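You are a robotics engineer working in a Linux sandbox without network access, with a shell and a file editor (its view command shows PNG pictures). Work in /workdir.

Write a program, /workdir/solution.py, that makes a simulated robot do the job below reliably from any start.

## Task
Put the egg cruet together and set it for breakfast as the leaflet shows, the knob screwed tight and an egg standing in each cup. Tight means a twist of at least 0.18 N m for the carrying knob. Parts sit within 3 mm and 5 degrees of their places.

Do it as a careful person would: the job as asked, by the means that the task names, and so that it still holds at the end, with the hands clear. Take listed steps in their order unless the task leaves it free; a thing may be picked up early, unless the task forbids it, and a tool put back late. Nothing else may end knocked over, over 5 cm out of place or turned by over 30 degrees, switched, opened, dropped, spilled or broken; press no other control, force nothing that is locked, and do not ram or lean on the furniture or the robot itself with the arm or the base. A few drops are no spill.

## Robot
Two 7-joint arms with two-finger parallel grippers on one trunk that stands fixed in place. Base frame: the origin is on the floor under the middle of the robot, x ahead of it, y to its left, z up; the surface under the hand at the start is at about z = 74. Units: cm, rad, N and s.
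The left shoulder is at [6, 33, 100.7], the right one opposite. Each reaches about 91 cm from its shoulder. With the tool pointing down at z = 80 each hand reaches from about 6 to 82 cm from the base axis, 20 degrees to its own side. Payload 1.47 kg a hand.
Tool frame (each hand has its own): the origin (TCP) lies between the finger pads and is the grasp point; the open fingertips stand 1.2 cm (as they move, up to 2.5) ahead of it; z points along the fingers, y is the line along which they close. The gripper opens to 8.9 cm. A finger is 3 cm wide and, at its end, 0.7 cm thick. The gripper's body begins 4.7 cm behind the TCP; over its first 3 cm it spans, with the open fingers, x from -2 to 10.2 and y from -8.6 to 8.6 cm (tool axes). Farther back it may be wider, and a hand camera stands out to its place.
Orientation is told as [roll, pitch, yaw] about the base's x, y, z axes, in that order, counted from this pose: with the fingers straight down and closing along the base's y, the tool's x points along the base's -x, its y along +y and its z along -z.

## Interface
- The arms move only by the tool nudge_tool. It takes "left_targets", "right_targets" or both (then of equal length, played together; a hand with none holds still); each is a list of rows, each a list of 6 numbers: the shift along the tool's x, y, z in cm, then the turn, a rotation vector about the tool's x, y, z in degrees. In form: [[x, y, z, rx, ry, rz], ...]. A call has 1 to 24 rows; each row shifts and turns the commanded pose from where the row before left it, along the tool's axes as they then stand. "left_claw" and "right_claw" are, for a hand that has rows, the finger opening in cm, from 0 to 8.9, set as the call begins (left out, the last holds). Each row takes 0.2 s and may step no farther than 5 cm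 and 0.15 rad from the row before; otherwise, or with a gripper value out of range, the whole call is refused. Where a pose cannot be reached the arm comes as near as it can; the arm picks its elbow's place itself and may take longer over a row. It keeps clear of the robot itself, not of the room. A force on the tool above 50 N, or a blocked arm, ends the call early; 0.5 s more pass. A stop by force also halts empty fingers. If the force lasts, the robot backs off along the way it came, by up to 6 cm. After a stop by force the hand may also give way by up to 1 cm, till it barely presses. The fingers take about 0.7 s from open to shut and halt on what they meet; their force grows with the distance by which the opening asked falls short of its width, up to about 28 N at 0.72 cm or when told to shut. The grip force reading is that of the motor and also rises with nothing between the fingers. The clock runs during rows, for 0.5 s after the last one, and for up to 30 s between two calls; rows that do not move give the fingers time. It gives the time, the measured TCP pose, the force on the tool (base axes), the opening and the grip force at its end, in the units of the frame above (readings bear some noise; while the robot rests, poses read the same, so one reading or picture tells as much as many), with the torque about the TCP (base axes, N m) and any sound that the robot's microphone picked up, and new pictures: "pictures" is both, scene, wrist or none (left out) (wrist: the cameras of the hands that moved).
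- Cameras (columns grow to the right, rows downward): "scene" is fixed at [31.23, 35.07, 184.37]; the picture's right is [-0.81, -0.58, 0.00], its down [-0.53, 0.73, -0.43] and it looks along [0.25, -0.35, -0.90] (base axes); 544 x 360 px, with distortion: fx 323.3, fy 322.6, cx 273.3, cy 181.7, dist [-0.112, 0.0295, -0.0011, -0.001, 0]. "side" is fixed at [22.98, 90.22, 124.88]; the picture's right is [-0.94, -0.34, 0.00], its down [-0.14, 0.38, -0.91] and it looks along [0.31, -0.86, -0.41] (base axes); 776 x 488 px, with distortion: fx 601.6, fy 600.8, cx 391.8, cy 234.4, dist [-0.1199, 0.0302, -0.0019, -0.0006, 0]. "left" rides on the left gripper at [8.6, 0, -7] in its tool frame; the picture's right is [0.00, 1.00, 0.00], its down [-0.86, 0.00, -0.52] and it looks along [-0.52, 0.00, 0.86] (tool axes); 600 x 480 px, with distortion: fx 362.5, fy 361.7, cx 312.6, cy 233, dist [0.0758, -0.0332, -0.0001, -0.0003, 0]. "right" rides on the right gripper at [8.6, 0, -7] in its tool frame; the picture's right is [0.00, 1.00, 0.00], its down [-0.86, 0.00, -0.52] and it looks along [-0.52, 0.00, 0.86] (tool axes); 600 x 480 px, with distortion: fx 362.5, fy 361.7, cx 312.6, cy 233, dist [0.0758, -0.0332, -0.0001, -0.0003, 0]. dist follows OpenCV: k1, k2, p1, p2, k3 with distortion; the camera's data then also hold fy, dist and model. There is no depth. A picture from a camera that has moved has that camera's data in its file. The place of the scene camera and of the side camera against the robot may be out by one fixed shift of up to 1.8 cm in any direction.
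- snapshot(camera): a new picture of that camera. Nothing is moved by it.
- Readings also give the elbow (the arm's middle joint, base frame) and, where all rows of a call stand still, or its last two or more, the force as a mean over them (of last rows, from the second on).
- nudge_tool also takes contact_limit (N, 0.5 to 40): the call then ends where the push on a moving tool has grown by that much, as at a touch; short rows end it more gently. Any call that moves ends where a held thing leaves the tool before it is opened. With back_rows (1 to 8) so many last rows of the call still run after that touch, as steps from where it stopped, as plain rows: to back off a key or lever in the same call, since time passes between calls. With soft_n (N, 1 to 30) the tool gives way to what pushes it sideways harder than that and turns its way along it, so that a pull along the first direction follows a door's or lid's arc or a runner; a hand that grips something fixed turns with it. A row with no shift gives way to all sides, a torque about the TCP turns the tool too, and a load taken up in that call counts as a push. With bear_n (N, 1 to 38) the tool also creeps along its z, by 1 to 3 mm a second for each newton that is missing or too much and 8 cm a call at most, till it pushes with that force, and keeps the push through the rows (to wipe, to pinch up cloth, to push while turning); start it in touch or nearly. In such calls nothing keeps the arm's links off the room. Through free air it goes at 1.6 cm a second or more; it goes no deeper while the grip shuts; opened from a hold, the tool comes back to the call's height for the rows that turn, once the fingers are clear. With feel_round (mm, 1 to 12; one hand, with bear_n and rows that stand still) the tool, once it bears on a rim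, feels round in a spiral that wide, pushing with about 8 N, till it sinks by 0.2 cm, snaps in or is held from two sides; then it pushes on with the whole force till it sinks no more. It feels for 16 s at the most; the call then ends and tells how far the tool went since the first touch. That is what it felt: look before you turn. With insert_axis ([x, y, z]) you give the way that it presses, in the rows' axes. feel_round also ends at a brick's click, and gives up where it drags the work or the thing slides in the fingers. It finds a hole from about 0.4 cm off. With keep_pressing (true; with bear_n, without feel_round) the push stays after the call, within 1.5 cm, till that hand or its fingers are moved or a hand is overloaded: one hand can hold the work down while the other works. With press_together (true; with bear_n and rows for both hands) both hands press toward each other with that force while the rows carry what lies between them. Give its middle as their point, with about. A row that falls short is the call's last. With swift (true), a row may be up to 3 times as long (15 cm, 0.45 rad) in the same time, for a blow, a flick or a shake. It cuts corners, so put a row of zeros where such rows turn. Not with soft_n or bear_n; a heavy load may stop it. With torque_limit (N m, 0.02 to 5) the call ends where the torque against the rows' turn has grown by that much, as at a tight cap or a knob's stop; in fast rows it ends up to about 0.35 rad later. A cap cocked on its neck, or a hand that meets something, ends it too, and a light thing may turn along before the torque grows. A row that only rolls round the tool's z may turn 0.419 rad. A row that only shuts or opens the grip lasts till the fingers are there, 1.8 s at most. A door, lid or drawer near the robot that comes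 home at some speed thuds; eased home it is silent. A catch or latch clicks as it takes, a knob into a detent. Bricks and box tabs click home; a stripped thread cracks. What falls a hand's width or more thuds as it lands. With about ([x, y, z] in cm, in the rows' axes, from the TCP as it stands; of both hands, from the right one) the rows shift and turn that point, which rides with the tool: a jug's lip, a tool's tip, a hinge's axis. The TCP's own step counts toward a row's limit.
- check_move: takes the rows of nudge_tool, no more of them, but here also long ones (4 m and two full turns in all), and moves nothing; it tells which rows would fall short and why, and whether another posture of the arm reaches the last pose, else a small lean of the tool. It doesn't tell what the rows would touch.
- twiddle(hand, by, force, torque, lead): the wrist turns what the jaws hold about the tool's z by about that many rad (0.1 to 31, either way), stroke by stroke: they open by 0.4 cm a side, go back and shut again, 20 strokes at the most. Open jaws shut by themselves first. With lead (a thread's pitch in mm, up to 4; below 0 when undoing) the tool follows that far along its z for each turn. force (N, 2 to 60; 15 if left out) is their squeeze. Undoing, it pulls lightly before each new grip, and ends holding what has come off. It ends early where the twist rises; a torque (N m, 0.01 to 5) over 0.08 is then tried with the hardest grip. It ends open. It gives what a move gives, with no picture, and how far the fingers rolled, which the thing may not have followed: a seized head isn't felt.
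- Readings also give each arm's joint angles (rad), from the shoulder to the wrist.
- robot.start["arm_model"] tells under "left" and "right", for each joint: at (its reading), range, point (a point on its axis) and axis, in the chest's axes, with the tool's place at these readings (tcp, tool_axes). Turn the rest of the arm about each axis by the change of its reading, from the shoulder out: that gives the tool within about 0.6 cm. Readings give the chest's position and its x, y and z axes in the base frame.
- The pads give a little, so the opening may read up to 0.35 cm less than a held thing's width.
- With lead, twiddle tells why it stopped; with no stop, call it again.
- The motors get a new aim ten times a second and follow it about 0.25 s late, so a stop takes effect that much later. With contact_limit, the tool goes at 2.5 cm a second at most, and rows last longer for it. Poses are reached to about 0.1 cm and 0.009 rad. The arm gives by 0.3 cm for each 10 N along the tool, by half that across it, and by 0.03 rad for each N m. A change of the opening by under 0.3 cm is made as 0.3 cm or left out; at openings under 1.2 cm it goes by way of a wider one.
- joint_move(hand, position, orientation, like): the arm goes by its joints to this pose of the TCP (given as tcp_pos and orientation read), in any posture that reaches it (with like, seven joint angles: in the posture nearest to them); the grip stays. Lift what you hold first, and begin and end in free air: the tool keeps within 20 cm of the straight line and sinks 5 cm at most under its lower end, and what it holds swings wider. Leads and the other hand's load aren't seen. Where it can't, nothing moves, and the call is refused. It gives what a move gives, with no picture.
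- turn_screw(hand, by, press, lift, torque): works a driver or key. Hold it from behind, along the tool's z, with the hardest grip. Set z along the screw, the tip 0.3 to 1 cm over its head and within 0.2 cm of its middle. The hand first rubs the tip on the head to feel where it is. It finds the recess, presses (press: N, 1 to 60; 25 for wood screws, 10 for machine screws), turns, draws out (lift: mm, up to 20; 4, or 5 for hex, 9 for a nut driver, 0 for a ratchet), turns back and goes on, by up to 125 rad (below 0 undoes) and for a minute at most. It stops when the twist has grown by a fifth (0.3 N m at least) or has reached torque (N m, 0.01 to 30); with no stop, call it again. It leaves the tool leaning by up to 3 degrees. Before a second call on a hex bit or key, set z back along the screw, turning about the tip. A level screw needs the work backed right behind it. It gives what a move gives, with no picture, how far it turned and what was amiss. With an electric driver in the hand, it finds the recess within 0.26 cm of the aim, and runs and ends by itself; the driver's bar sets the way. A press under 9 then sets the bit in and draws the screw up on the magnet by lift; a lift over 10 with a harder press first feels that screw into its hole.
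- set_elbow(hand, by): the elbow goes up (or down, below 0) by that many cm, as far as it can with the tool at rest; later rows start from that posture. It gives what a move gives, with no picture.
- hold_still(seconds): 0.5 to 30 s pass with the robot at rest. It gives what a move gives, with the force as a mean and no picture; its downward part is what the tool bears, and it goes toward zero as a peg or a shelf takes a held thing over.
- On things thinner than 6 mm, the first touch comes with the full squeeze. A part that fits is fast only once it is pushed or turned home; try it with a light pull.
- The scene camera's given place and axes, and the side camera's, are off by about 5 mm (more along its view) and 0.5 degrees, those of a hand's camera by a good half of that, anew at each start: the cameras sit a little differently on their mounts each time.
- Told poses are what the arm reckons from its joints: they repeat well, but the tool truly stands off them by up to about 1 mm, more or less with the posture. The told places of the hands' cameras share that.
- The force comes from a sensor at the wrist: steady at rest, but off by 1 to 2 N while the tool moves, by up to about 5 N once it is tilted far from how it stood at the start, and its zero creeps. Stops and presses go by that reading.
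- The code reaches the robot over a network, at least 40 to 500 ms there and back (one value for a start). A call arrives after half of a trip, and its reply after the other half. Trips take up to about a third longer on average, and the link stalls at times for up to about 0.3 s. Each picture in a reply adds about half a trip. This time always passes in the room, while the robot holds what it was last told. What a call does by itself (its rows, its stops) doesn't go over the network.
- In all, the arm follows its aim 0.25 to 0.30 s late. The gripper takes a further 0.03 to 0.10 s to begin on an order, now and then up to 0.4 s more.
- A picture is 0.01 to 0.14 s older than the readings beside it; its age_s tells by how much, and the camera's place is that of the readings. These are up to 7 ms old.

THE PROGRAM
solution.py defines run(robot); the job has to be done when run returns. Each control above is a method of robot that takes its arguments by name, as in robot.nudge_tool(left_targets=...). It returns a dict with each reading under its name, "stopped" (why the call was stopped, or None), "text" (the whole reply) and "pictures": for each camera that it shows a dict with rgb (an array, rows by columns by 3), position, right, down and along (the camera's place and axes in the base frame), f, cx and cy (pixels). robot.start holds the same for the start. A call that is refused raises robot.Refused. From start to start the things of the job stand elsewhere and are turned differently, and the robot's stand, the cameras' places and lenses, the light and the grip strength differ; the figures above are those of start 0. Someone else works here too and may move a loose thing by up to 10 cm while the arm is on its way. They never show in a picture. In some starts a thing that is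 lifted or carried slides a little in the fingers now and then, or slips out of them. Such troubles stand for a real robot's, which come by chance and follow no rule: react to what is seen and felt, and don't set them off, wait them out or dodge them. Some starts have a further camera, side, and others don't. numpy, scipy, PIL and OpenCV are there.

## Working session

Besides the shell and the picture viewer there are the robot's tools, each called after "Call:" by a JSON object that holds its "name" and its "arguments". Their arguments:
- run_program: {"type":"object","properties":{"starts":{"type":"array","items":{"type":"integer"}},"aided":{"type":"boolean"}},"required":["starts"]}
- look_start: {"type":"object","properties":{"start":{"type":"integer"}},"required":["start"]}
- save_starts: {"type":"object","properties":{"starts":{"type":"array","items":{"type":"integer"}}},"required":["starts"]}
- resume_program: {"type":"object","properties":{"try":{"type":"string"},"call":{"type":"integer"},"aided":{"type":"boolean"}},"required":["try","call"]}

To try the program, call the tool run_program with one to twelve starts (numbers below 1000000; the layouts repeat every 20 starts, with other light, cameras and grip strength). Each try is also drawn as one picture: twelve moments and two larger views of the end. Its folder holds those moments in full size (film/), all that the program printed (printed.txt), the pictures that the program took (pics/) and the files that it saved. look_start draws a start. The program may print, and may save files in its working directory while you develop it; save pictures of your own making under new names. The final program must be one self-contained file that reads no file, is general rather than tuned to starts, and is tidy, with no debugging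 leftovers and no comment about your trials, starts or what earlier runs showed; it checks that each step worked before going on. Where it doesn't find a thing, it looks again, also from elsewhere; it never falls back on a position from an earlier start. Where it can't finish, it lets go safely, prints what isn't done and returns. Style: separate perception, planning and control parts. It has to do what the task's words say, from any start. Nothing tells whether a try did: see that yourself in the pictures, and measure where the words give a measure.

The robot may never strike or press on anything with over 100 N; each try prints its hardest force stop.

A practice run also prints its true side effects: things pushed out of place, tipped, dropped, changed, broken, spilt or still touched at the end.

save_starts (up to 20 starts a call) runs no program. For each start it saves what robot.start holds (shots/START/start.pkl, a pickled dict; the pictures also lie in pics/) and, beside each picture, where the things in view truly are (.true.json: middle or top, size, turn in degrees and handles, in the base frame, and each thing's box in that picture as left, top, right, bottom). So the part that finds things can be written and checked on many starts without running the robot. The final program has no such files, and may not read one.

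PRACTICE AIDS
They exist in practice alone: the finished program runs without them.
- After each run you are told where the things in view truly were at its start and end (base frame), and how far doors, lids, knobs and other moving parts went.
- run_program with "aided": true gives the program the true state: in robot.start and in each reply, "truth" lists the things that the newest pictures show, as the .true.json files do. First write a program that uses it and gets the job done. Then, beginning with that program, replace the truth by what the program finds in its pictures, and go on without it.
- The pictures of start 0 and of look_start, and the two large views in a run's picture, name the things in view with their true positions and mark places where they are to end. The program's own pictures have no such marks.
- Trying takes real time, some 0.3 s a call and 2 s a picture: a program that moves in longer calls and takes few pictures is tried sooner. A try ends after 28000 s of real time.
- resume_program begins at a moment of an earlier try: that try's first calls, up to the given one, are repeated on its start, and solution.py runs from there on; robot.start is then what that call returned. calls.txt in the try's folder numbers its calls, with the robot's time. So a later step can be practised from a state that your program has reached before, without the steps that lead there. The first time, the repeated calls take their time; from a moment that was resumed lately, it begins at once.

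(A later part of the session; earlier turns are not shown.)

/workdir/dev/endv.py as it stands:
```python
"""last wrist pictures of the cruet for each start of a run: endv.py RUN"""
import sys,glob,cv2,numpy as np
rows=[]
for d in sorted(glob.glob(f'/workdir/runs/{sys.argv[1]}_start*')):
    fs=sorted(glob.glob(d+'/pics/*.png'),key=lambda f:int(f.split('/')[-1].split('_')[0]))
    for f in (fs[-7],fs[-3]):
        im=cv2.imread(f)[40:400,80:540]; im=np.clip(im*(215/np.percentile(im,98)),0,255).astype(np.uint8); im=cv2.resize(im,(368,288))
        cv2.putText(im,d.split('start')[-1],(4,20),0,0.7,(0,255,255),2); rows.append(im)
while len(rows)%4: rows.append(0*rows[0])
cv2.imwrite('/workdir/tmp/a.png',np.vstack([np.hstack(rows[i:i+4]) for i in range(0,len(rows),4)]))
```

View /workdir/tmp/a.png

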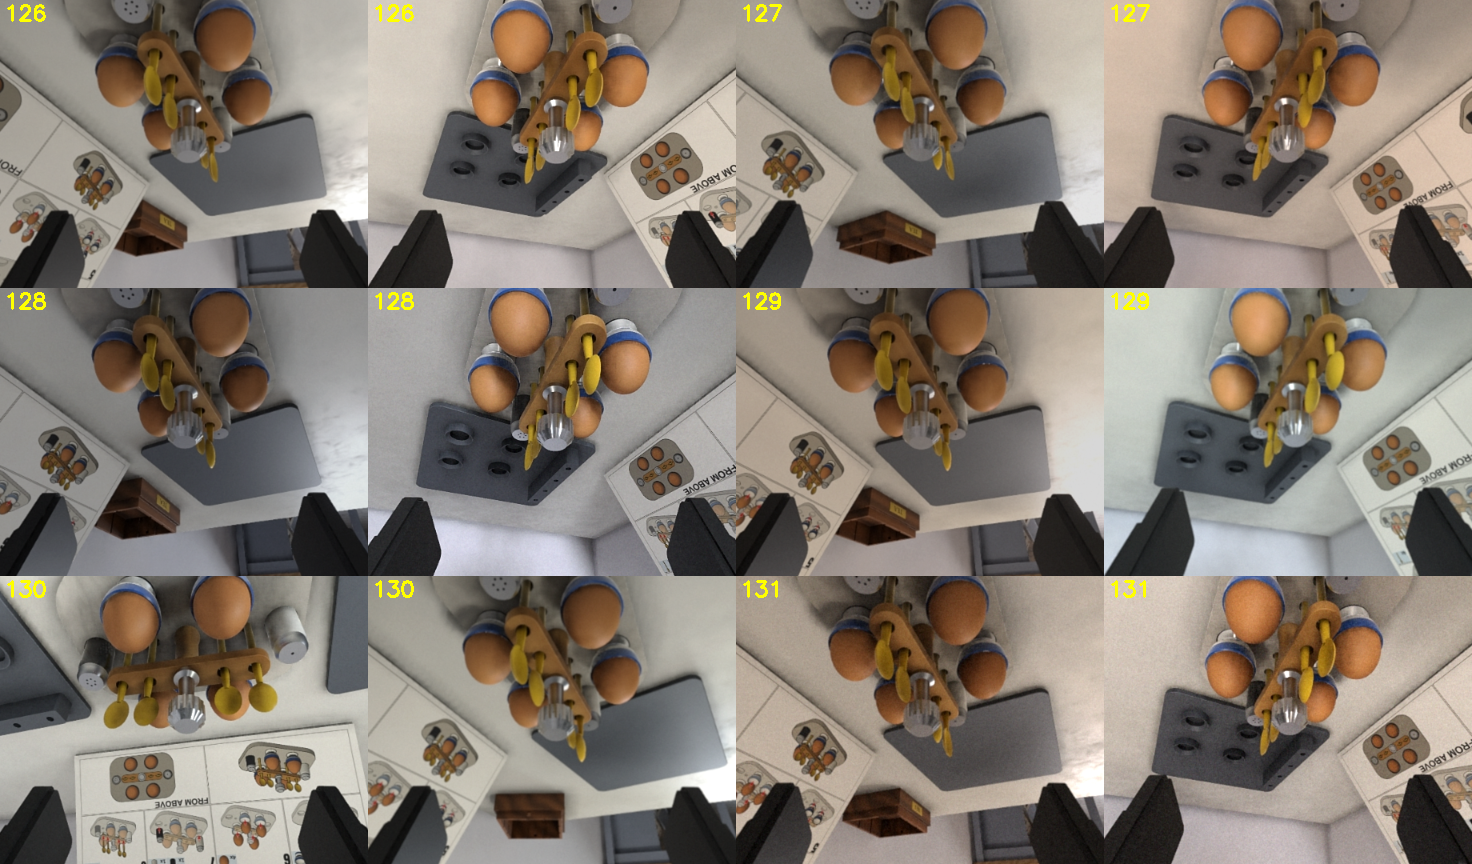

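```bash
cd /workdir; grep -h -A1 "no route" runs/02[4-7]*/log.txt | grep -B1 "TROUBLE\|free_hand" | cut -c1-220; grep -l "TROUBLE there is no clear way" runs/02[2-8]*/log.txt; W=200 dev/lg 027_start113 110 132 | cut -c1-200; cat src/40_kinematics.py | sed -n 1,114p
```

```text
[539 1160 116] no route left [-0.08 -0.47 -0.01  2.33  0.    1.27 -0.09] [ 0.89  0.82 -0.14  1.61 -0.16 -0.06  0.29] [ 59.65 -20.77  84.05]
[539 1160 116] TROUBLE there is no clear way
--
[129 246 27] no route left [ 0.1   0.91 -0.01  1.06 -0.01  1.34 -0.04] [ 1.41  0.78 -0.08  1.7  -1.34  1.35  2.46] [ 40.49 -16.2   83.92]
[129 246 27] TROUBLE there is no clear way
--
[129 246 28] no route left [ 0.1   0.91 -0.01  1.06 -0.01  1.34 -0.04] [ 1.4   0.78 -0.08  1.7  -1.34  1.35  2.46] [ 40.49 -16.2   83.92]
[129 246 28] free_hand there is no clear way
runs/023_start71/log.txt
runs/026_start110/log.txt
runs/027_start113/log.txt
110 lowered [0. -0. -0.06] [0.3 0. 0.6] 2.60
117 locate spoon bar [58.28 -2.39 81.12] t0 h-154 q 0.79 0.95 2.0 ERR [-11.22 -24.19 5.72] tt 0
117 drift base [-0. -0. 0.] q 0.95 1.46
117 deviation spoon bar [0.07 0.07 0.08] [-0.06 -0.04 -0.]
122 locate knob [68.06 26.95 76.17] t85 h-8 q 0.57 1.00 2.0 
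122 plan knob ['L:0.0+1.9+2.6(t10>75)@t0', 'R:0.0+0.0+0.0(t0>0)']
125 ready [-0.11 0.03 0.] q 0.51 1.00 1.0 opening 5.20
127 closed knob 2.81 [-0.34 -0.05 -0.14] [-0. 0. -0.02]
128 held 2.81 [-0.14 -0.01 0.02] q 0.51 1.00 0.8 
129 no route left [0.1 0.91 -0.01 1.06 -0.01 1.34 -0.04] [1.41 0.78 -0.08 1.7 -1.34 1.35 2.46] [40.49 -16.2 83.92]
129 TROUBLE there is no clear way
129 way down [41.83 -15.86 76.85] t0 h0 2.59
129 no route left [0.1 0.91 -0.01 1.06 -0.01 1.34 -0.04] [1.4 0.78 -0.08 1.7 -1.34 1.35 2.46] [40.49 -16.2 83.92]
129 free_hand there is no clear way
130 >> joint_move stopped : the held thing left the tool | heard: thud
130 SLIP 2.81 0.00 [46.42 9.94 88.43]
130 TROUBLE the knob slipped out of the fingers
131 LOOK AGAIN
# ======================================================================================
# Planning
# ======================================================================================

FINGERS_DOWN = turn(Y, 180)


def tool_pose(position, heading, tilt):
    """A pose with the hand's camera toward the heading; a tilt above zero raises the camera's side."""
    return frame(origin=position) @ turn(Z, np.add(heading, 180)) @ turn(Y, tilt) @ FINGERS_DOWN


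def wrapped(angles):
    return (angles + np.pi) % (2 * np.pi) - np.pi


class Kinematics:
    """Where an arm's links stand for given joint angles, and joint angles for given tool poses."""

    def __init__(self, start, hand):
        model = start["arm_model"][hand]
        chest = frame(np.transpose(start["chest axes"]), start["chest position"])
        self.side, self.other = 1 if hand == "left" else -1, None
        self.limits = np.array(model["range"]) + [0.08, -0.08]
        self.limits[3] = 0.45, 2.9
        self.set_axes(place(chest, model["point"]), unit(model["axis"]) @ chest[:3, :3].T)
        to_zero = self.links(-np.array([model["at"]]))[0]
        self.set_axes(np.einsum("jab,jb->ja", to_zero[:, :3, :3], self.points) + to_zero[:, :3, 3],
                      np.einsum("jab,jb->ja", to_zero[:, :3, :3], self.axes))
        tool_axes = Rotation.from_matrix(np.transpose(model["tool_axes"])).as_matrix()
        self.tool_at_zero = to_zero[6] @ chest @ frame(tool_axes, model["tcp"])
        self.shoulder = np.array([*self.points[0, :2], self.points[1, 2]])
        self.sphere_links = ARM_SPHERES[:, 0].astype(int)
        self.sphere_centres = self.shoulder + ARM_SPHERES[:, 1:4] * [1, self.side, 1]

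    def set_axes(self, points, axes):
        self.points, self.axes = points, axes
        twists = np.zeros((7, 4, 4))
        twists[:, :3, :3], twists[:, :3, 3] = np.cross(np.eye(3), axes[:, None]), np.cross(points, axes)
        self.twists, self.twists_squared = twists, twists @ twists

    def links(self, joints):
        turns = np.eye(4) + np.sin(joints)[..., None, None] * self.twists \
            + (1 - np.cos(joints))[..., None, None] * self.twists_squared
        for k in range(1, 7):
            turns[:, k] = turns[:, k - 1] @ turns[:, k]
        return turns

    def tool(self, joints):
        return self.links(joints)[:, 6] @ self.tool_at_zero

    def spheres(self, links):
        links = links[:, self.sphere_links]
        return (links[..., :3, :3] @ self.sphere_centres[..., None])[..., 0] + links[..., :3, 3]

    def may_reach(self, tools):
        """Whether these tool poses are within the arm's length, and clear of the other arm's shoulder."""
        axis = tools[:, :3, 2]
        way = tools[:, :3, 3] - WRIST_BEHIND * axis - self.shoulder
        along = (way * axis).sum(1)
        stretch = np.hypot(along, np.linalg.norm(way - along[:, None] * axis, axis=1) - WRIST_ASIDE)
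        return (stretch < ARM_LENGTH) & (np.linalg.norm(tools[:, :2, 3] - self.other.shoulder[:2], axis=1) > 36)

    def first_guess(self, tools):
        way = tools[:, :3, 3] - WRIST_BEHIND * tools[:, :3, 2] - self.shoulder
        bearing = np.arctan2(way[:, 1], way[:, 0])
        joints = np.tile([0, 0.3, 0, 1.6, 0, 1.0, 0], (len(tools), 1))
        joints[:, 0] = bearing * self.axes[0, 2]
        axes = np.swapaxes(self.tool(joints)[:, :3, :3], 1, 2) @ tools[:, :3, :3]
        roll = np.arctan2(axes[:, 1, 0] - axes[:, 0, 1], axes[:, 0, 0] + axes[:, 1, 1])
        joints[:, 6] = roll * (self.axes[6] @ self.tool_at_zero[:3, 2])
        return joints

    def solve(self, tools, seeds=None, wall=None):
        """Joint angles for the tool poses and which of them are reached.

        From seeds the joints move as little as they can, as they do in a nudge. Otherwise the arm
        takes an easy posture that keeps off the wall, which stands at that y.
        """
        joints = self.first_guess(tools) if seeds is None else np.array(np.broadcast_to(seeds, (len(tools), 7)))
        ease = np.array([0, 0, 1e-3, 0, 1e-4, 0, 0]) * (seeds is None)
        for _ in range(24 if seeds is None else 10):
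            links = self.links(joints)
            axes = (links[..., :3, :3] @ self.axes[..., None])[..., 0]
            points = (links[..., :3, :3] @ self.points[..., None])[..., 0] + links[..., :3, 3]
            now = links[:, 6] @ self.tool_at_zero
            twist = np.cross(now[:, :3, :3], tools[:, :3, :3], axis=1).sum(2) / 2
            error = np.hstack([(tools - now)[:, :3, 3] / 25, twist])
            jacobian = np.concatenate([np.cross(axes, now[:, None, :3, 3] - points) / 25, axes], 2)
            normal = jacobian @ np.swapaxes(jacobian, 1, 2) + np.diag(ease + 5e-4)
            pull = (jacobian @ error[..., None])[..., 0] - ease * joints
            if wall is not None:
                centres = self.spheres(links)
                short = np.maximum(wall + 4 + ARM_SPHERES[:, 4] - centres[..., 1], 0)
                levers = np.cross(axes[:, :, None], centres[:, None] - points[:, :, None])[..., 1] \
                    * (np.arange(7)[:, None] <= self.sphere_links) * (short[:, None] > 0)
                normal += 5e-5 * levers @ np.swapaxes(levers, 1, 2)
                pull += 5e-5 * (levers @ short[..., None])[..., 0]
            step = np.linalg.solve(normal, pull[..., None])[..., 0]
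            joints += step * np.minimum(1, 0.45 / (np.abs(step).max(1, keepdims=True) + 1e-9))
            joints[:, :6] = np.clip(joints[:, :6], *self.limits[:6].T)
        if seeds is None:
            joints[:, 6] = wrapped(joints[:, 6])
            return self.solve(tools, joints)
        facing = (now[:, :3, :3] * tools[:, :3, :3]).sum((1, 2)) > 2.9
        return joints, (np.abs(error).max(1) < 0.002) & facing & (np.abs(joints[:, 6]) < self.limits[6, 1] - 0.1)

    def awkwardness(self, joints):
        """A cost for postures near full stretch, near the wrist's dead point or far twisted."""
        elbow, (twist, bend, spin) = joints[:, 3], np.abs(joints[:, 4:].T)
        return 2 * ramp(-elbow, -1.15, -0.85) + 12 * ramp(-elbow, -0.85, -0.55) + ramp(elbow, 2.5, 2.85) \
            + ramp(-bend, -0.35, 0) + 0.3 * twist + 0.1 * spin + ramp(spin, 2.4, 2.9)
```

```bash
cd /workdir; cmp solution.py bak/solution_029.py && echo same; wc -l solution.py; ls; ls src dev | head -100
```

```text
same
2461 solution.py
bak
dev
pics
runs
shots
solution.py
src
start0
tmp
dev:
build.py
chk.py
e2.py
e3.py
e30.py
e31.py
e32.py
e33.py
e4.py
e40.py
e41.py
e42.py
e43.py
e44.py
e45.py
e46.py
e47.py
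e48.py
e49.py
e50.py
e51.py
e52.py
e53.py
e54.py
ed.py
endv.py
fitlib.py
geo.py
hook.py
lg
lib.py
mont.py
sm.py
surv.py
t1.py
t10.py
t11.py
t12.py
t13.py
t14.py
t15.py
t16.py
t17.py
t18.py
t19.py
t2.py
t20.py
t21.py
t22.py
t23.py
t24.py
t25.py
t26.py
t27.py
t28.py
t29.py
t3.py
t30.py
t31.py
t32.py
t33.py
t34.py
t35.py
t36.py
t37.py
t38.py
t39.py
t4.py
t40.py
t41.py
t42.py
t5.py
t6.py
t60.py
t61.py
t62.py
t63.py
t64.py
t65.py
t66.py
t7.py
t8.py
t9.py
vd.py
x1.py
x2.py
xlib.py

src:
00_head.py
10_geometry.py
20_shapes.py
22_models.py
24_hand.py
26_leaflet.py
30_view.py
32_fit.py
34_scene.py
36_held.py
```

Call:
{"name": "run_program", "arguments": {"starts": [132,133,134,135,136,137]}}

```text
start 132: the program ran to its end; ended at 1649 s after 800 calls; force stops 0; side effects: none; picture: runs/030_start132/film.png
truly, at the start (base frame, cm): wooden column middle [38.1, 23.2, 76.4], turned -176.0 degrees; spoon bar middle [76.0, 33.6, 75.4], turned 88.0 degrees; egg cup middle [59.3, 22.9, 77.1], turned -157.0 degrees; boiled egg middle [44.8, -17.0, 76.1], turned 39.0 degrees; egg cup middle [67.8, 18.0, 77.1], turned -179.0 degrees; boiled egg middle [51.2, -23.3, 76.8], turned 53.0 degrees; egg cup middle [59.2, 41.3, 77.1], turned -98.0 degrees; boiled egg middle [66.3, -21.0, 77.7], turned 70.0 degrees; egg cup middle [66.4, 36.0, 77.1], turned -10.0 degrees; boiled egg middle [76.8, -42.5, 76.1], turned 0.0 degrees; egg spoon middle [73.9, -14.9, 80.7], turned -87.0 degrees; egg spoon middle [74.2, -19.4, 80.7], turned -87.0 degrees; egg spoon middle [74.4, -23.9, 80.7], turned -87.0 degrees; egg spoon middle [74.7, -28.4, 80.7], turned -87.0 degrees; salt pot middle [63.5, -14.0, 77.7], turned -29.0 degrees; pepper pot middle [63.2, -34.9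, 77.7], turned -160.0 degrees
truly, at the end (base frame, cm): wooden column middle [63.4, 2.5, 78.1], turned -72.0 degrees; spoon bar middle [63.4, 2.5, 81.1], turned -90.0 degrees; egg cup middle [58.7, 6.2, 77.1], turned -162.0 degrees; boiled egg middle [58.6, -1.1, 79.7], turned 170.0 degrees; egg cup middle [68.1, -1.1, 77.1], turned -180.0 degrees; boiled egg middle [68.1, -1.1, 79.7], turned -149.0 degrees; egg cup middle [58.6, -1.1, 77.1], turned 77.0 degrees; boiled egg middle [68.1, 6.2, 79.7], turned 66.0 degrees; egg cup middle [68.1, 6.2, 77.1], turned -8.0 degrees; boiled egg middle [58.7, 6.2, 79.7], turned 6.0 degrees; egg spoon middle [63.5, 8.4, 80.7], turned -90.0 degrees; egg spoon middle [63.4, -3.4, 80.7], turned -90.0 degrees; egg spoon middle [63.5, 5.6, 80.7], turned -91.0 degrees; egg spoon middle [63.5, -0.7, 80.7], turned 91.0 degrees; salt pot middle [63.4, 11.5, 77.7], turned -83.0 degrees; pepper pot middle [63.4, -6.5, 77.7], turned 76.0 degrees
setback: the pot is no longer where it was
the cruet is put together and set

start 133: the program ran to its end; ended at 1671 s after 863 calls; force stops 0; side effects: none; picture: runs/030_start133/film.png
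truly, at the start (base frame, cm): wooden column middle [37.4, 27.9, 76.4], turned -159.0 degrees; spoon bar middle [69.5, 21.8, 75.4], turned -3.0 degrees; egg cup middle [72.5, 34.5, 77.1], turned -25.0 degrees; boiled egg middle [45.2, -32.3, 76.8], turned 122.0 degrees; egg cup middle [52.0, 15.4, 77.1], turned 152.0 degrees; boiled egg middle [52.0, -41.3, 77.7], turned 93.0 degrees; egg cup middle [53.3, 27.8, 77.1], turned 21.0 degrees; boiled egg middle [61.1, -17.8, 77.7], turned -178.0 degrees; egg cup middle [59.9, 13.6, 77.1], turned 105.0 degrees; boiled egg middle [60.4, -30.0, 77.9], turned -90.0 degrees; egg spoon middle [68.9, -20.5, 80.7], turned -90.0 degrees; egg spoon middle [68.9, -25.0, 80.7], turned -90.0 degrees; egg spoon middle [68.9, -29.5, 80.7], turned -90.0 degrees; egg spoon middle [68.9, -34.0, 80.7], turned -90.0 degrees; salt pot middle [59.7, -48.4, 75.4], turned -179.0 degrees; pepper pot middle [55.4, -31.9, 77.7], turned 90.0 degrees
truly, at the end (base frame, cm): wooden column middle [58.3, -2.5, 78.1], turned -58.0 degrees; spoon bar middle [58.4, -2.5, 81.1], turned -90.0 degrees; egg cup middle [63.2, 1.2, 77.1], turned -13.0 degrees; boiled egg middle [53.8, 1.1, 79.7], turned 125.0 degrees; egg cup middle [63.2, -6.1, 77.1], turned 7.0 degrees; boiled egg middle [63.2, 1.2, 79.7], turned 113.0 degrees; egg cup middle [53.8, 1.1, 77.1], turned 14.0 degrees; boiled egg middle [63.2, -6.1, 79.7], turned 149.0 degrees; egg cup middle [53.7, -6.1, 77.1], turned -47.0 degrees; boiled egg middle [53.7, -6.1, 79.7], turned -146.0 degrees; egg spoon middle [58.4, -5.8, 80.7], turned -90.0 degrees; egg spoon middle [58.5, 0.6, 80.7], turned -90.0 degrees; egg spoon middle [58.3, -8.3, 80.7], turned -90.0 degrees; egg spoon middle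 [58.3, 3.2, 80.7], turned 91.0 degrees; salt pot middle [58.4, 6.5, 77.7], turned 177.0 degrees; pepper pot middle [58.3, -11.4, 77.7], turned -5.0 degrees
setback: there is no clear way
setback: the egg slipped out of the fingers
setback: the egg slipped out of the fingers
the cruet is put together and set

start 134: the program ran to its end; ended at 1817 s after 764 calls; force stops 0; side effects: none; picture: runs/030_start134/film.png
truly, at the start (base frame, cm): wooden column middle [43.8, 42.0, 76.4], turned 158.0 degrees; spoon bar middle [72.0, 31.9, 75.4], turned -150.0 degrees; egg cup middle [77.6, 43.8, 76.0], turned -46.0 degrees; boiled egg middle [45.3, -32.1, 76.8], turned -84.0 degrees; egg cup middle [57.5, 28.2, 77.1], turned 42.0 degrees; boiled egg middle [42.7, -24.9, 76.1], turned 85.0 degrees; egg cup middle [53.7, 36.3, 77.1], turned 86.0 degrees; boiled egg middle [59.1, -10.6, 76.8], turned -147.0 degrees; egg cup middle [57.3, 18.9, 77.1], turned -91.0 degrees; boiled egg middle [60.4, -25.0, 77.9], turned -90.0 degrees; egg spoon middle [68.9, -15.5, 80.7], turned -90.0 degrees; egg spoon middle [68.9, -20.0, 80.7], turned -90.0 degrees; egg spoon middle [68.9, -24.5, 80.7], turned -90.0 degrees; egg spoon middle [68.9, -29.0, 80.7], turned -90.0 degrees; salt pot middle [71.1, -38.6, 77.7], turned 98.0 degrees; pepper pot middle [54.0, -38.7, 77.7], turned -27.0 degrees
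truly, at the end (base frame, cm): wooden column middle [58.4, 2.6, 78.1], turned 141.0 degrees; spoon bar middle [58.4, 2.6, 81.1], turned 90.0 degrees; egg cup middle [53.7, 6.2, 77.1], turned -30.0 degrees; boiled egg middle [63.1, 6.2, 79.7], turned 97.0 degrees; egg cup middle [53.6, -1.0, 77.1], turned -132.0 degrees; boiled egg middle [53.7, 6.2, 79.7], turned 169.0 degrees; egg cup middle [63.1, -1.0, 77.1], turned 60.0 degrees; boiled egg middle [53.7, -0.9, 79.7], turned 78.0 degrees; egg cup middle [63.1, 6.2, 77.1], turned -70.0 degrees; boiled egg middle [63.1, -0.9, 79.7], turned -148.0 degrees; egg spoon middle [58.4, -0.5, 80.7], turned -90.0 degrees; egg spoon middle [58.2, 5.8, 80.7], turned -90.0 degrees; egg spoon middle [58.3, -3.1, 80.7], turned -90.0 degrees; egg spoon middle [58.3, 8.4, 80.7], turned 90.0 degrees; salt pot middle [58.3, 11.6, 77.7], turned -165.0 degrees; pepper pot middle [58.4, -6.5, 77.7], turned -104.0 degrees
setback: the knob is not where it was
the cruet is put together and set

start 135: the program ran to its end; ended at 1790 s after 816 calls; force stops 0; side effects: none; picture: runs/030_start135/film.png
truly, at the start (base frame, cm): wooden column middle [40.5, 24.1, 76.4], turned -10.0 degrees; spoon bar middle [72.7, 27.1, 75.4], turned -2.0 degrees; egg cup middle [53.4, 36.2, 77.1], turned -93.0 degrees; boiled egg middle [42.1, -17.2, 76.8], turned 178.0 degrees; egg cup middle [56.6, 29.3, 77.1], turned -104.0 degrees; boiled egg middle [43.8, -26.3, 76.8], turned 61.0 degrees; egg cup middle [64.4, 20.2, 77.1], turned -108.0 degrees; boiled egg middle [77.8, -43.6, 76.2], turned 122.0 degrees; egg cup middle [67.0, 44.1, 76.1], turned -101.0 degrees; boiled egg middle [64.2, -28.4, 77.0], turned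 -125.0 degrees; egg spoon middle [68.9, -20.5, 80.7], turned -90.0 degrees; egg spoon middle [68.9, -25.0, 80.7], turned -90.0 degrees; egg spoon middle [68.9, -29.5, 80.7], turned -90.0 degrees; egg spoon middle [68.9, -34.0, 80.7], turned -90.0 degrees; salt pot middle [54.2, -37.2, 77.7], turned 23.0 degrees; pepper pot middle [56.9, -19.0, 77.7], turned -110.0 degrees
truly, at the end (base frame, cm): wooden column middle [58.4, -2.4, 78.1], turned -78.0 degrees; spoon bar middle [58.4, -2.5, 81.1], turned -90.0 degrees; egg cup middle [63.0, -6.0, 77.1], turned 67.0 degrees; boiled egg middle [63.0, -6.0, 79.7], turned 150.0 degrees; egg cup middle [53.6, -6.0, 77.1], turned 78.0 degrees; boiled egg middle [63.2, 1.2, 79.7], turned 71.0 degrees; egg cup middle [63.2, 1.2, 77.1], turned -91.0 degrees; boiled egg middle [53.6, -6.0, 79.7], turned -104.0 degrees; egg cup middle [53.8, 1.1, 77.1], turned 178.0 degrees; boiled egg middle [53.8, 1.1, 79.7], turned 76.0 degrees; egg spoon middle [58.4, -5.6, 80.7], turned -89.0 degrees; egg spoon middle [58.5, 0.8, 80.7], turned -90.0 degrees; egg spoon middle [58.5, -8.4, 80.7], turned -89.0 degrees; egg spoon middle [58.4, 3.4, 80.7], turned 91.0 degrees; salt pot middle [58.4, 6.6, 77.7], turned 127.0 degrees; pepper pot middle [58.4, -11.5, 77.7], turned 138.0 degrees
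setback: the two pots aren't both to be seen
the cruet is put together and set

start 136: the program ran to its end; ended at 1892 s after 804 calls; force stops 0; side effects: none; picture: runs/030_start136/film.png
truly, at the start (base frame, cm): wooden column middle [43.0, 21.0, 76.4], turned -161.0 degrees; spoon bar middle [76.9, 34.6, 75.4], turned -88.0 degrees; egg cup middle [59.4, 41.5, 77.1], turned 141.0 degrees; boiled egg middle [50.1, -8.2, 76.8], turned 29.0 degrees; egg cup middle [70.2, 21.7, 77.1], turned -76.0 degrees; boiled egg middle [47.9, -27.5, 76.2], turned 67.0 degrees; egg cup middle [61.7, 21.5, 77.1], turned -168.0 degrees; boiled egg middle [73.9, -9.7, 76.1], turned 168.0 degrees; egg cup middle [60.3, 30.9, 77.1], turned -132.0 degrees; boiled egg middle [59.6, -13.7, 77.7], turned -29.0 degrees; egg spoon middle [73.9, -15.5, 80.7], turned -90.0 degrees; egg spoon middle [73.9, -20.0, 80.7], turned -90.0 degrees; egg spoon middle [73.9, -24.5, 80.7], turned -90.0 degrees; egg spoon middle [73.9, -29.0, 80.7], turned -90.0 degrees; salt pot middle [53.0, -44.5, 75.5], turned -2.0 degrees; pepper pot middle [81.2, -29.0, 75.5], turned 88.0 degrees
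truly, at the end (base frame, cm): wooden column middle [63.4, 2.6, 78.1], turned -140.0 degrees; spoon bar middle [63.4, 2.6, 81.1], turned -90.0 degrees; egg cup middle [68.2, 6.1, 77.1], turned 135.0 degrees; boiled egg middle [68.1, -1.1, 79.7], turned 160.0 degrees; egg cup middle [58.7, 6.2, 77.1], turned -87.0 degrees; boiled egg middle [58.6, -0.9, 79.7], turned 45.0 degrees; egg cup middle [68.1, -1.1, 77.1], turned -177.0 degrees; boiled egg middle [58.7, 6.2, 79.7], turned -155.0 degrees; egg cup middle [58.6, -1.0, 77.1], turned 49.0 degrees; boiled egg middle [68.2, 6.1, 79.7], turned 29.0 degrees; egg spoon middle [63.5, 8.4, 80.7], turned -90.0 degrees; egg spoon middle [63.2, -3.2, 80.7], turned -91.0 degrees; egg spoon middle [63.4, 5.6, 80.7], turned -91.0 degrees; egg spoon middle [63.5, -0.8, 80.7], turned -90.0 degrees; salt pot middle [63.4, 11.5, 77.7], turned -72.0 degrees; pepper pot middle [63.4, -6.5, 77.7], turned -43.0 degrees
the cruet is put together and set

start 137: the program ran to its end; ended at 3858 s after 1629 calls; force stops 0; side effects: none; picture: runs/030_start137/film.png
truly, at the start (base frame, cm): wooden column middle [47.8, 42.1, 76.4], turned -28.0 degrees; spoon bar middle [78.7, 45.6, 75.4], turned 72.0 degrees; egg cup middle [63.2, 49.5, 77.1], turned 102.0 degrees; boiled egg middle [54.8, -3.5, 76.2], turned 21.0 degrees; egg cup middle [58.8, 33.6, 77.1], turned 61.0 degrees; boiled egg middle [46.9, -16.3, 76.8], turned 0.0 degrees; egg cup middle [71.8, 46.1, 77.1], turned -101.0 degrees; boiled egg middle [60.7, -8.9, 77.7], turned -131.0 degrees; egg cup middle [76.2, 32.7, 77.1], turned 8.0 degrees; boiled egg middle [69.3, -24.3, 77.7], turned -113.0 degrees; egg spoon middle [73.9, -10.5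, 80.7], turned -90.0 degrees; egg spoon middle [73.9, -15.0, 80.7], turned -90.0 degrees; egg spoon middle [73.9, -19.5, 80.7], turned -90.0 degrees; egg spoon middle [73.9, -24.0, 80.7], turned -90.0 degrees; salt pot middle [81.6, -13.0, 76.5], turned -90.0 degrees; pepper pot middle [81.7, -18.4, 76.5], turned -94.0 degrees
truly, at the end (base frame, cm): wooden column middle [63.5, 7.5, 78.1], turned -33.0 degrees; spoon bar middle [63.4, 7.6, 81.1], turned -89.0 degrees; egg cup middle [58.7, 3.9, 77.1], turned -83.0 degrees; boiled egg middle [58.8, 11.0, 79.7], turned 88.0 degrees; egg cup middle [68.2, 3.9, 77.1], turned 38.0 degrees; boiled egg middle [68.2, 11.1, 79.7], turned 31.0 degrees; egg cup middle [68.2, 11.1, 77.1], turned -98.0 degrees; boiled egg middle [68.2, 3.9, 79.7], turned -127.0 degrees; egg cup middle [58.8, 11.1, 77.1], turned -11.0 degrees; boiled egg middle [58.7, 3.9, 79.7], turned -109.0 degrees; egg spoon middle [63.5, 10.7, 80.7], turned 91.0 degrees; egg spoon middle [63.2, 13.4, 80.7], turned -90.0 degrees; egg spoon middle [63.6, 1.7, 80.7], turned 91.0 degrees; egg spoon middle [63.3, 4.5, 80.7], turned -90.0 degrees; salt pot middle [63.4, 16.5, 77.7], turned 153.0 degrees; pepper pot middle [63.4, -1.5, 77.7], turned 10.0 degrees
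setback: the spoon doesn't go into its place
setback: the spoon doesn't go into its place
setback: there is no way to bring the spoon to its place
the cruet is put together and set
```

```bash
cd /workdir; python dev/endv.py 030; ls runs/030_start137 | head; cat runs/030_start137/printed.txt | tail -20; cat dev/lg
```

```text
calls.txt
film
film.png
pics
printed.txt
solution.py
setback: the spoon doesn't go into its place
setback: the spoon doesn't go into its place
setback: there is no way to bring the spoon to its place
the cruet is put together and set
#!/bin/bash
# lg RUN_start FROM TO [pattern]
f=$(ls -d /workdir/runs/$1 | head -1)/log.txt
awk -v a=$2 -v b=$3 '{n=substr($1,2)+0; if (n>=a && n<=b) print}' $f | grep -E "${4:-.}" | grep -v "] found\|] confirm\|] base \|touch | *$" | sed -e 's/nudge_tool stopped in row//; s/(left hand)//; s/(right hand)//; s/it sank and bears again, or is held from two sides/sank/; s/tool went since the first touch//; s/truth tilt/tt/; s/  */ /g; s/\[ /[/g; s/ \]/]/g; s/^\[\([0-9]*\) [0-9]* [0-9]*\]/\1/' | cut -c1-${W:-190}
```

View /workdir/tmp/a.png

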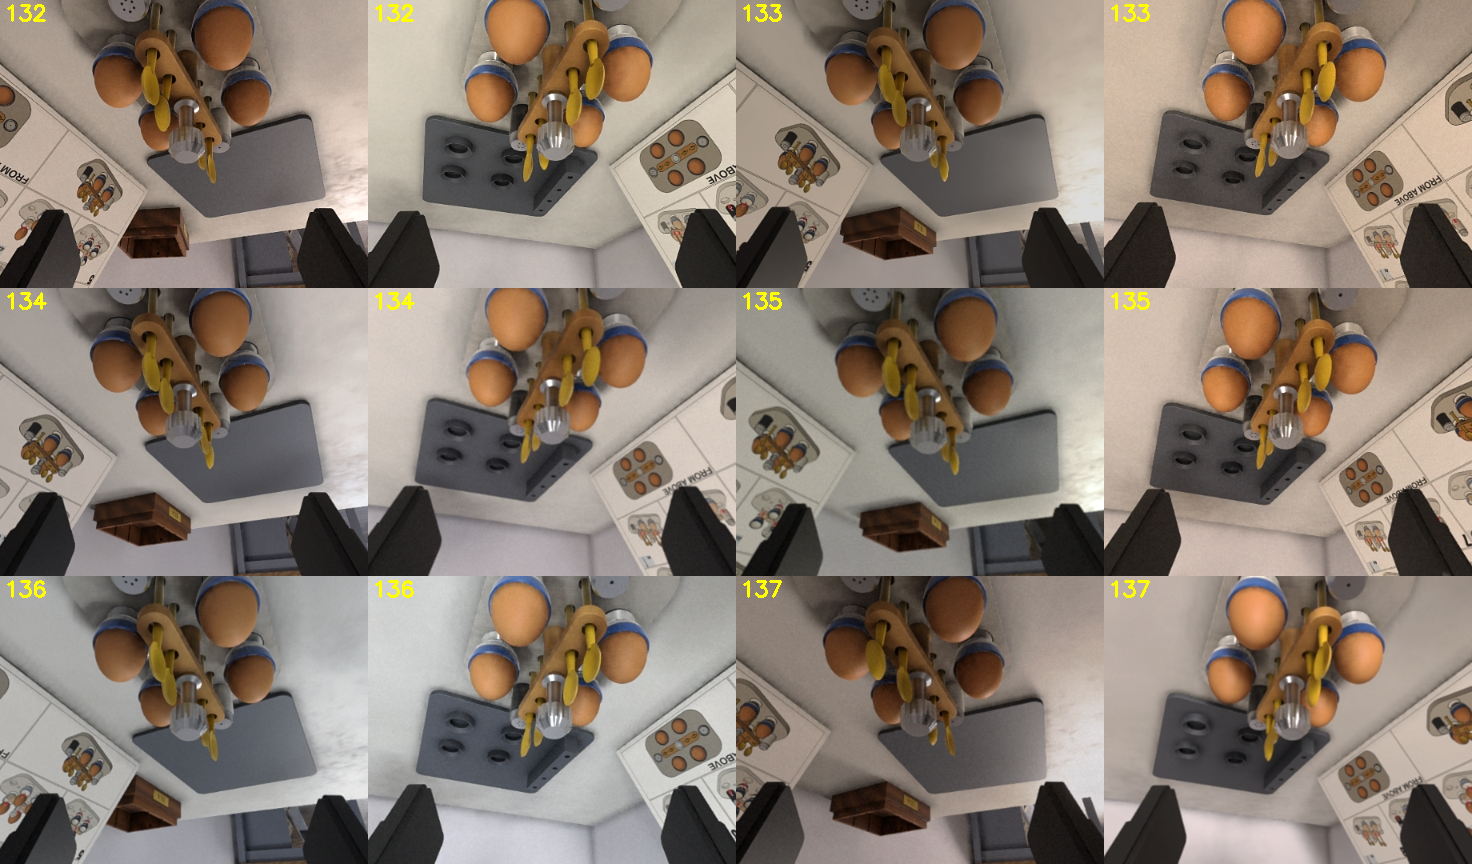

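View /workdir/runs/030_start137/film.png

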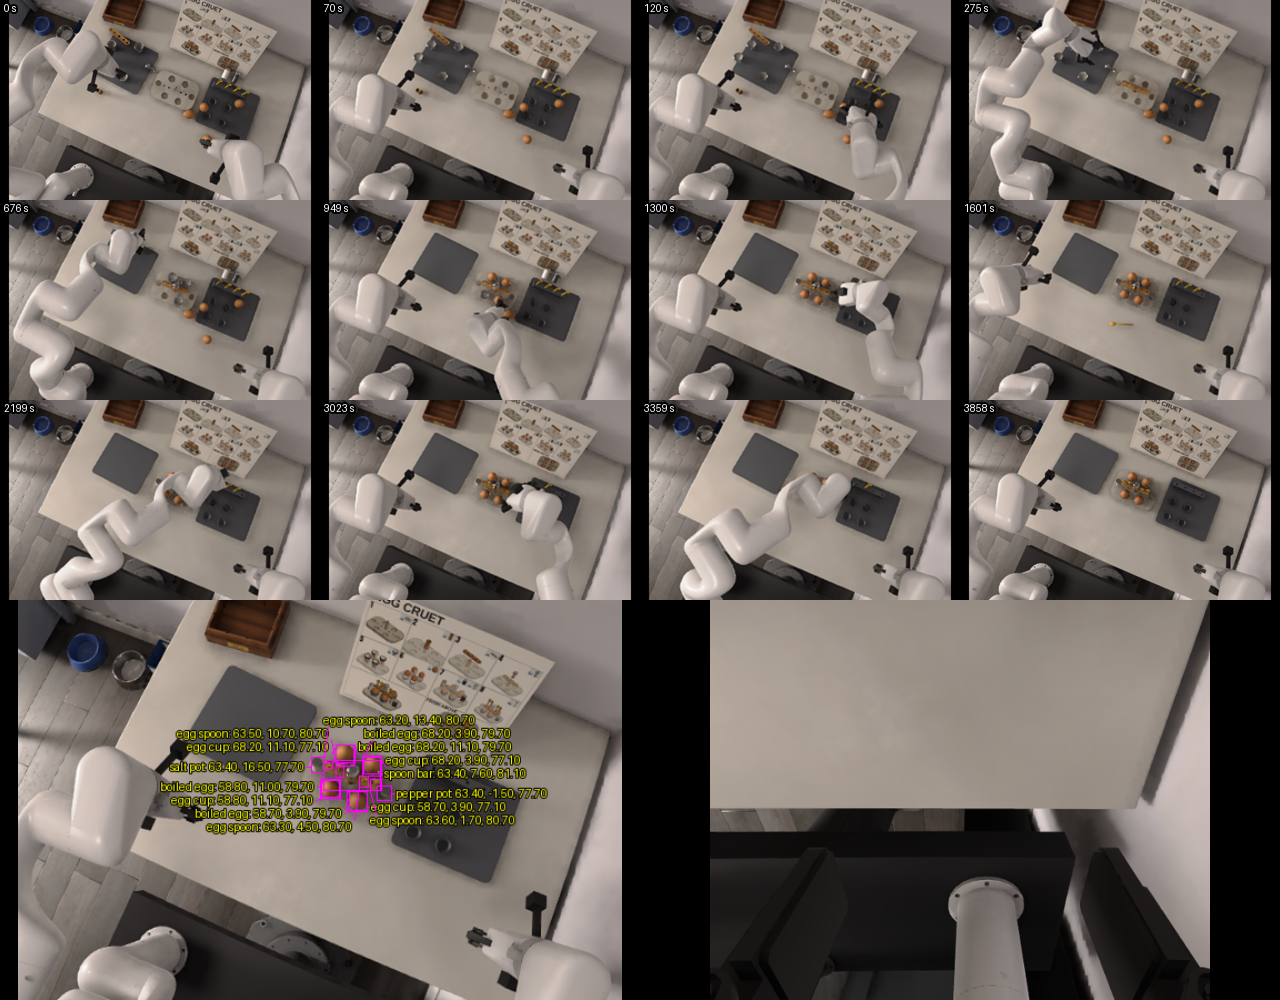

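```bash
cd /workdir; head -c 1500 runs/030_start137/calls.txt; echo; wc runs/030_start137/calls.txt; ls runs/030_start137/pics | wc -l; ls src; wc -l src/*
```

```text
1 1.3 s joint_move
2 3.2 s joint_move
3 5.2 s joint_move
4 7.2 s joint_move
5 9.3 s joint_move
6 11.4 s joint_move
7 13.6 s joint_move
8 15.7 s joint_move
9 18.0 s joint_move
10 19.0 s nudge_tool
11 21.0 s joint_move
12 22.9 s joint_move
13 23.9 s nudge_tool
14 25.9 s joint_move
15 27.8 s joint_move
16 28.8 s nudge_tool
17 30.9 s joint_move
18 32.7 s joint_move
19 33.8 s nudge_tool
20 35.9 s joint_move
21 36.9 s nudge_tool
22 39.2 s joint_move
23 41.2 s joint_move
24 43.3 s joint_move
25 45.4 s joint_move
26 46.4 s nudge_tool
27 48.6 s joint_move
28 50.6 s joint_move
29 51.6 s nudge_tool
30 53.7 s joint_move
31 54.7 s nudge_tool
32 57.1 s joint_move
33 58.9 s nudge_tool
34 61.1 s joint_move
35 62.1 s nudge_tool
36 63.6 s joint_move
37 64.6 s nudge_tool
38 66.8 s joint_move
39 67.9 s nudge_tool
40 69.7 s joint_move
41 71.6 s joint_move
42 73.7 s joint_move
43 75.6 s joint_move
44 76.7 s nudge_tool
45 78.7 s joint_move
46 80.6 s joint_move
47 81.6 s nudge_tool
48 83.6 s joint_move
49 85.5 s joint_move
50 86.5 s nudge_tool
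51 88.5 s joint_move
52 90.4 s joint_move
53 91.5 s nudge_tool
54 93.5 s joint_move
55 94.7 s nudge_tool
56 96.8 s joint_move
57 98.8 s joint_move
58 100.8 s joint_move
59 102.8 s joint_move
60 103.9 s nudge_tool
61 106.2 s joint_move
62 108.1 s joint_move
63 110.0 s joint_move
64 111.1 s nudge_tool
65 112.8 s joint_move
66 113.8 s nudge_tool
67 116.3 s joint_move
68 118.1 s nudge_tool
69 120.3 s joint_move
70 121.3 s nudge_tool
71 123.0 s joint_move
72 124.0 
 1629  6516 39146 runs/030_start137/calls.txt
706
00_head.py
10_geometry.py
20_shapes.py
22_models.py
24_hand.py
26_leaflet.py
30_view.py
32_fit.py
34_scene.py
36_held.py
40_kinematics.py
42_routes.py
44_grips.py
46_transfers.py
50_control.py
52_arms.py
54_lookout.py
56_handler.py
60_job.py
    14 src/00_head.py
   165 src/10_geometry.py
    94 src/20_shapes.py
   175 src/22_models.py
    43 src/24_hand.py
    55 src/26_leaflet.py
   117 src/30_view.py
   194 src/32_fit.py
   309 src/34_scene.py
    84 src/36_held.py
   114 src/40_kinematics.py
    88 src/42_routes.py
    99 src/44_grips.py
   264 src/46_transfers.py
   123 src/50_control.py
    70 src/52_arms.py
   106 src/54_lookout.py
   259 src/56_handler.py
   139 src/60_job.py
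  2512 total
```

```bash
cd /workdir; cat src/6*.py src/7*.py 2>/dev/null | head -700
```

```text
# ======================================================================================
# The job
# ======================================================================================

TOLERANCES = {COLUMN: (0.27, 4, 12), BAR: (0.27, 4, 12), KNOB: (0.3, 5, 12), CUP: (0.27, 4, 12), EGG: (0.3, 4.5, 12),
              POT: (0.3, 4, 12), SPOON: (0.4, 7, 14)}
REVIEWED = (0.3, 5, 14)
MOST_SETBACKS, MOST_MOVES = 18, 7


class Job:
    """Works through the leaflet's steps in their order."""

    def __init__(self, robot):
        left, right = Arm(robot, "left"), Arm(robot, "right")
        self.scene = Scene([arm.view_of(robot.start["pictures"][arm.hand]) for arm in (left, right)])
        self.arms = Arms(left, right, self.scene)
        self.lookout, self.handler = Lookout(self.arms), Handler(self.arms)

    def open_places(self):
        return [goal for goal in self.scene.places if goal not in self.scene.filled]

    def measure(self, part, goal, views):
        """How far a part that the views have just located is off its place, as a share of what will do."""
        wanted = self.scene.pinpoint(goal, views)
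        dbg('deviation', goal.name, part.model.deviation(part.pose, wanted), part.centre - part.model.centre(wanted))  #DBG
        return (part.model.deviation(part.pose, wanted) / TOLERANCES[part.model]).max()

    def sits(self, part, goal, leeway=1.0):
        """Look at a part and tell whether it is in its place, the knob also tight; in doubt, look from more sides."""
        for sides in (2, 4):
            views = self.lookout.inspect(part, sides)
            if not views:
                raise Trouble(f"the {part.model.name} is not where it was")
            loose = part.model is KNOB and not self.handler.knob_tight
            if loose or self.scene.seat_of(part.model, part.pose) is not goal:
                return False
            if self.measure(part, goal, views) < leeway:
                return True
        return False

    def plan(self, part, goal):
        planner = Planner(self.scene, [arm.body for arm in self.arms], part)
        seat = self.scene.seat_of(part.model, part.pose)
        return planner, planner.plan(Place(part.model, part.pose, *(seat.depth, seat.name) if seat else ()), goal)

    def choose(self, goal):
        """The part that is to fill a place: the one that is there already, or the one that gets there most easily."""
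        if goal.model is POT:
            return self.lookout.tell_pots_apart()[goal.name]
        scene = self.scene
        parts = [part for part in scene.parts if part.model is goal.model and part not in scene.filled.values()]
        if not parts:
            raise Trouble(f"there is no {goal.model.name} to be seen")
        there = [part for part in parts if scene.seat_of(part.model, part.pose) is goal]
        if there or len(parts) == 1:
            return (there + parts)[0]
        return min(parts, key=lambda part: self.rank(part, goal))

    def rank(self, part, goal):
        """A sorting key by the ease of a part's way; a fallen spoon goes first, since it may be in the others' way."""
        plan = self.plan(part, goal)[1]
        can_wait = part.model is SPOON and self.scene.seat_of(SPOON, part.pose) is not None
        return not plan, can_wait, sum(step.cost for step in plan)

    def fill(self, goal):
        """Move a part until it is seen to sit in its place."""
        part = self.choose(goal)
        for _ in range(MOST_MOVES):
            if self.sits(part, goal):
                self.scene.filled[goal] = part
                self.scene.reopen_places()
                return
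            planner, plan = self.plan(part, goal)
            dbg('plan', goal.name, [desc(t) for t in plan])  #DBG
            if not plan:
                raise Trouble(f"there is no way to bring the {part.model.name} to its place")
            self.handler.move(planner, plan[0])
        raise Trouble(f"the {part.model.name} doesn't stay in its place")

    def review(self):
        """Look over the finished cruet, and strike off what isn't in its place after all."""
        scene = self.scene
        views = [view for arm in self.arms.in_turn() for view in self.lookout.circle(arm)]
        for goal, part in list(scene.filled.items()):
            if not self.built_in(goal) and not scene.confirm(part, views, REVIEWED):
                del scene.filled[goal]
                if self.sits(part, goal, 1.3):
                    scene.filled[goal] = part
                dbg('review', goal.name, goal in scene.filled)  #DBG

    def built_in(self, goal):
        """Whether what is in a place is held fast by the post or hidden under something that is in place."""
        return goal.model in (COLUMN, BAR, KNOB) or any(other.on == goal.name for other in self.scene.filled)

    def recover(self):
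        """Empty the hands and find out where everything is now."""
        scene = self.scene
        for arm in self.arms:
            if arm.hold:
                self.handler.free_hand(arm)
            self.arms.draw_up(arm)
        self.lookout.look_again([part for goal, part in scene.filled.items() if self.built_in(goal)])
        scene.reopen_places()

    def work(self):
        """Fill the places; whatever goes wrong, look again and go on from what is found."""
        for _ in range(MOST_SETBACKS):
            try:
                self.recover() if self.lookout.surveyed else self.lookout.look_round()
                while self.open_places():
                    self.fill(self.open_places()[0])
                self.review()
                if not self.open_places():
                    return
            except Exception as trouble:
                import traceback; dbg('TROUBLE', trouble if isinstance(trouble, Trouble) else 'Traceback ' + traceback.format_exc())  #DBG
                print("setback:", trouble)
                if isinstance(trouble, Slip):
                    self.scene.let_fall(trouble.part)

    def finish(self):
        """Leave the hands empty and clear, and tell what isn't done."""
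        for arm in self.arms.in_turn():
            try:
                if arm.hold:
                    self.handler.free_hand(arm)
                self.arms.draw_up(arm)
                self.arms.park(arm)
            except Trouble as trouble:
                print(f"the {arm.hand} arm couldn't be put away: {trouble}")
        names = [goal.name for goal in self.open_places()]
        print("not done: " + ", ".join(names) if names else "the cruet is put together and set")


def run(robot):
    job = Job(robot)
    job.work()
    job.finish()
```

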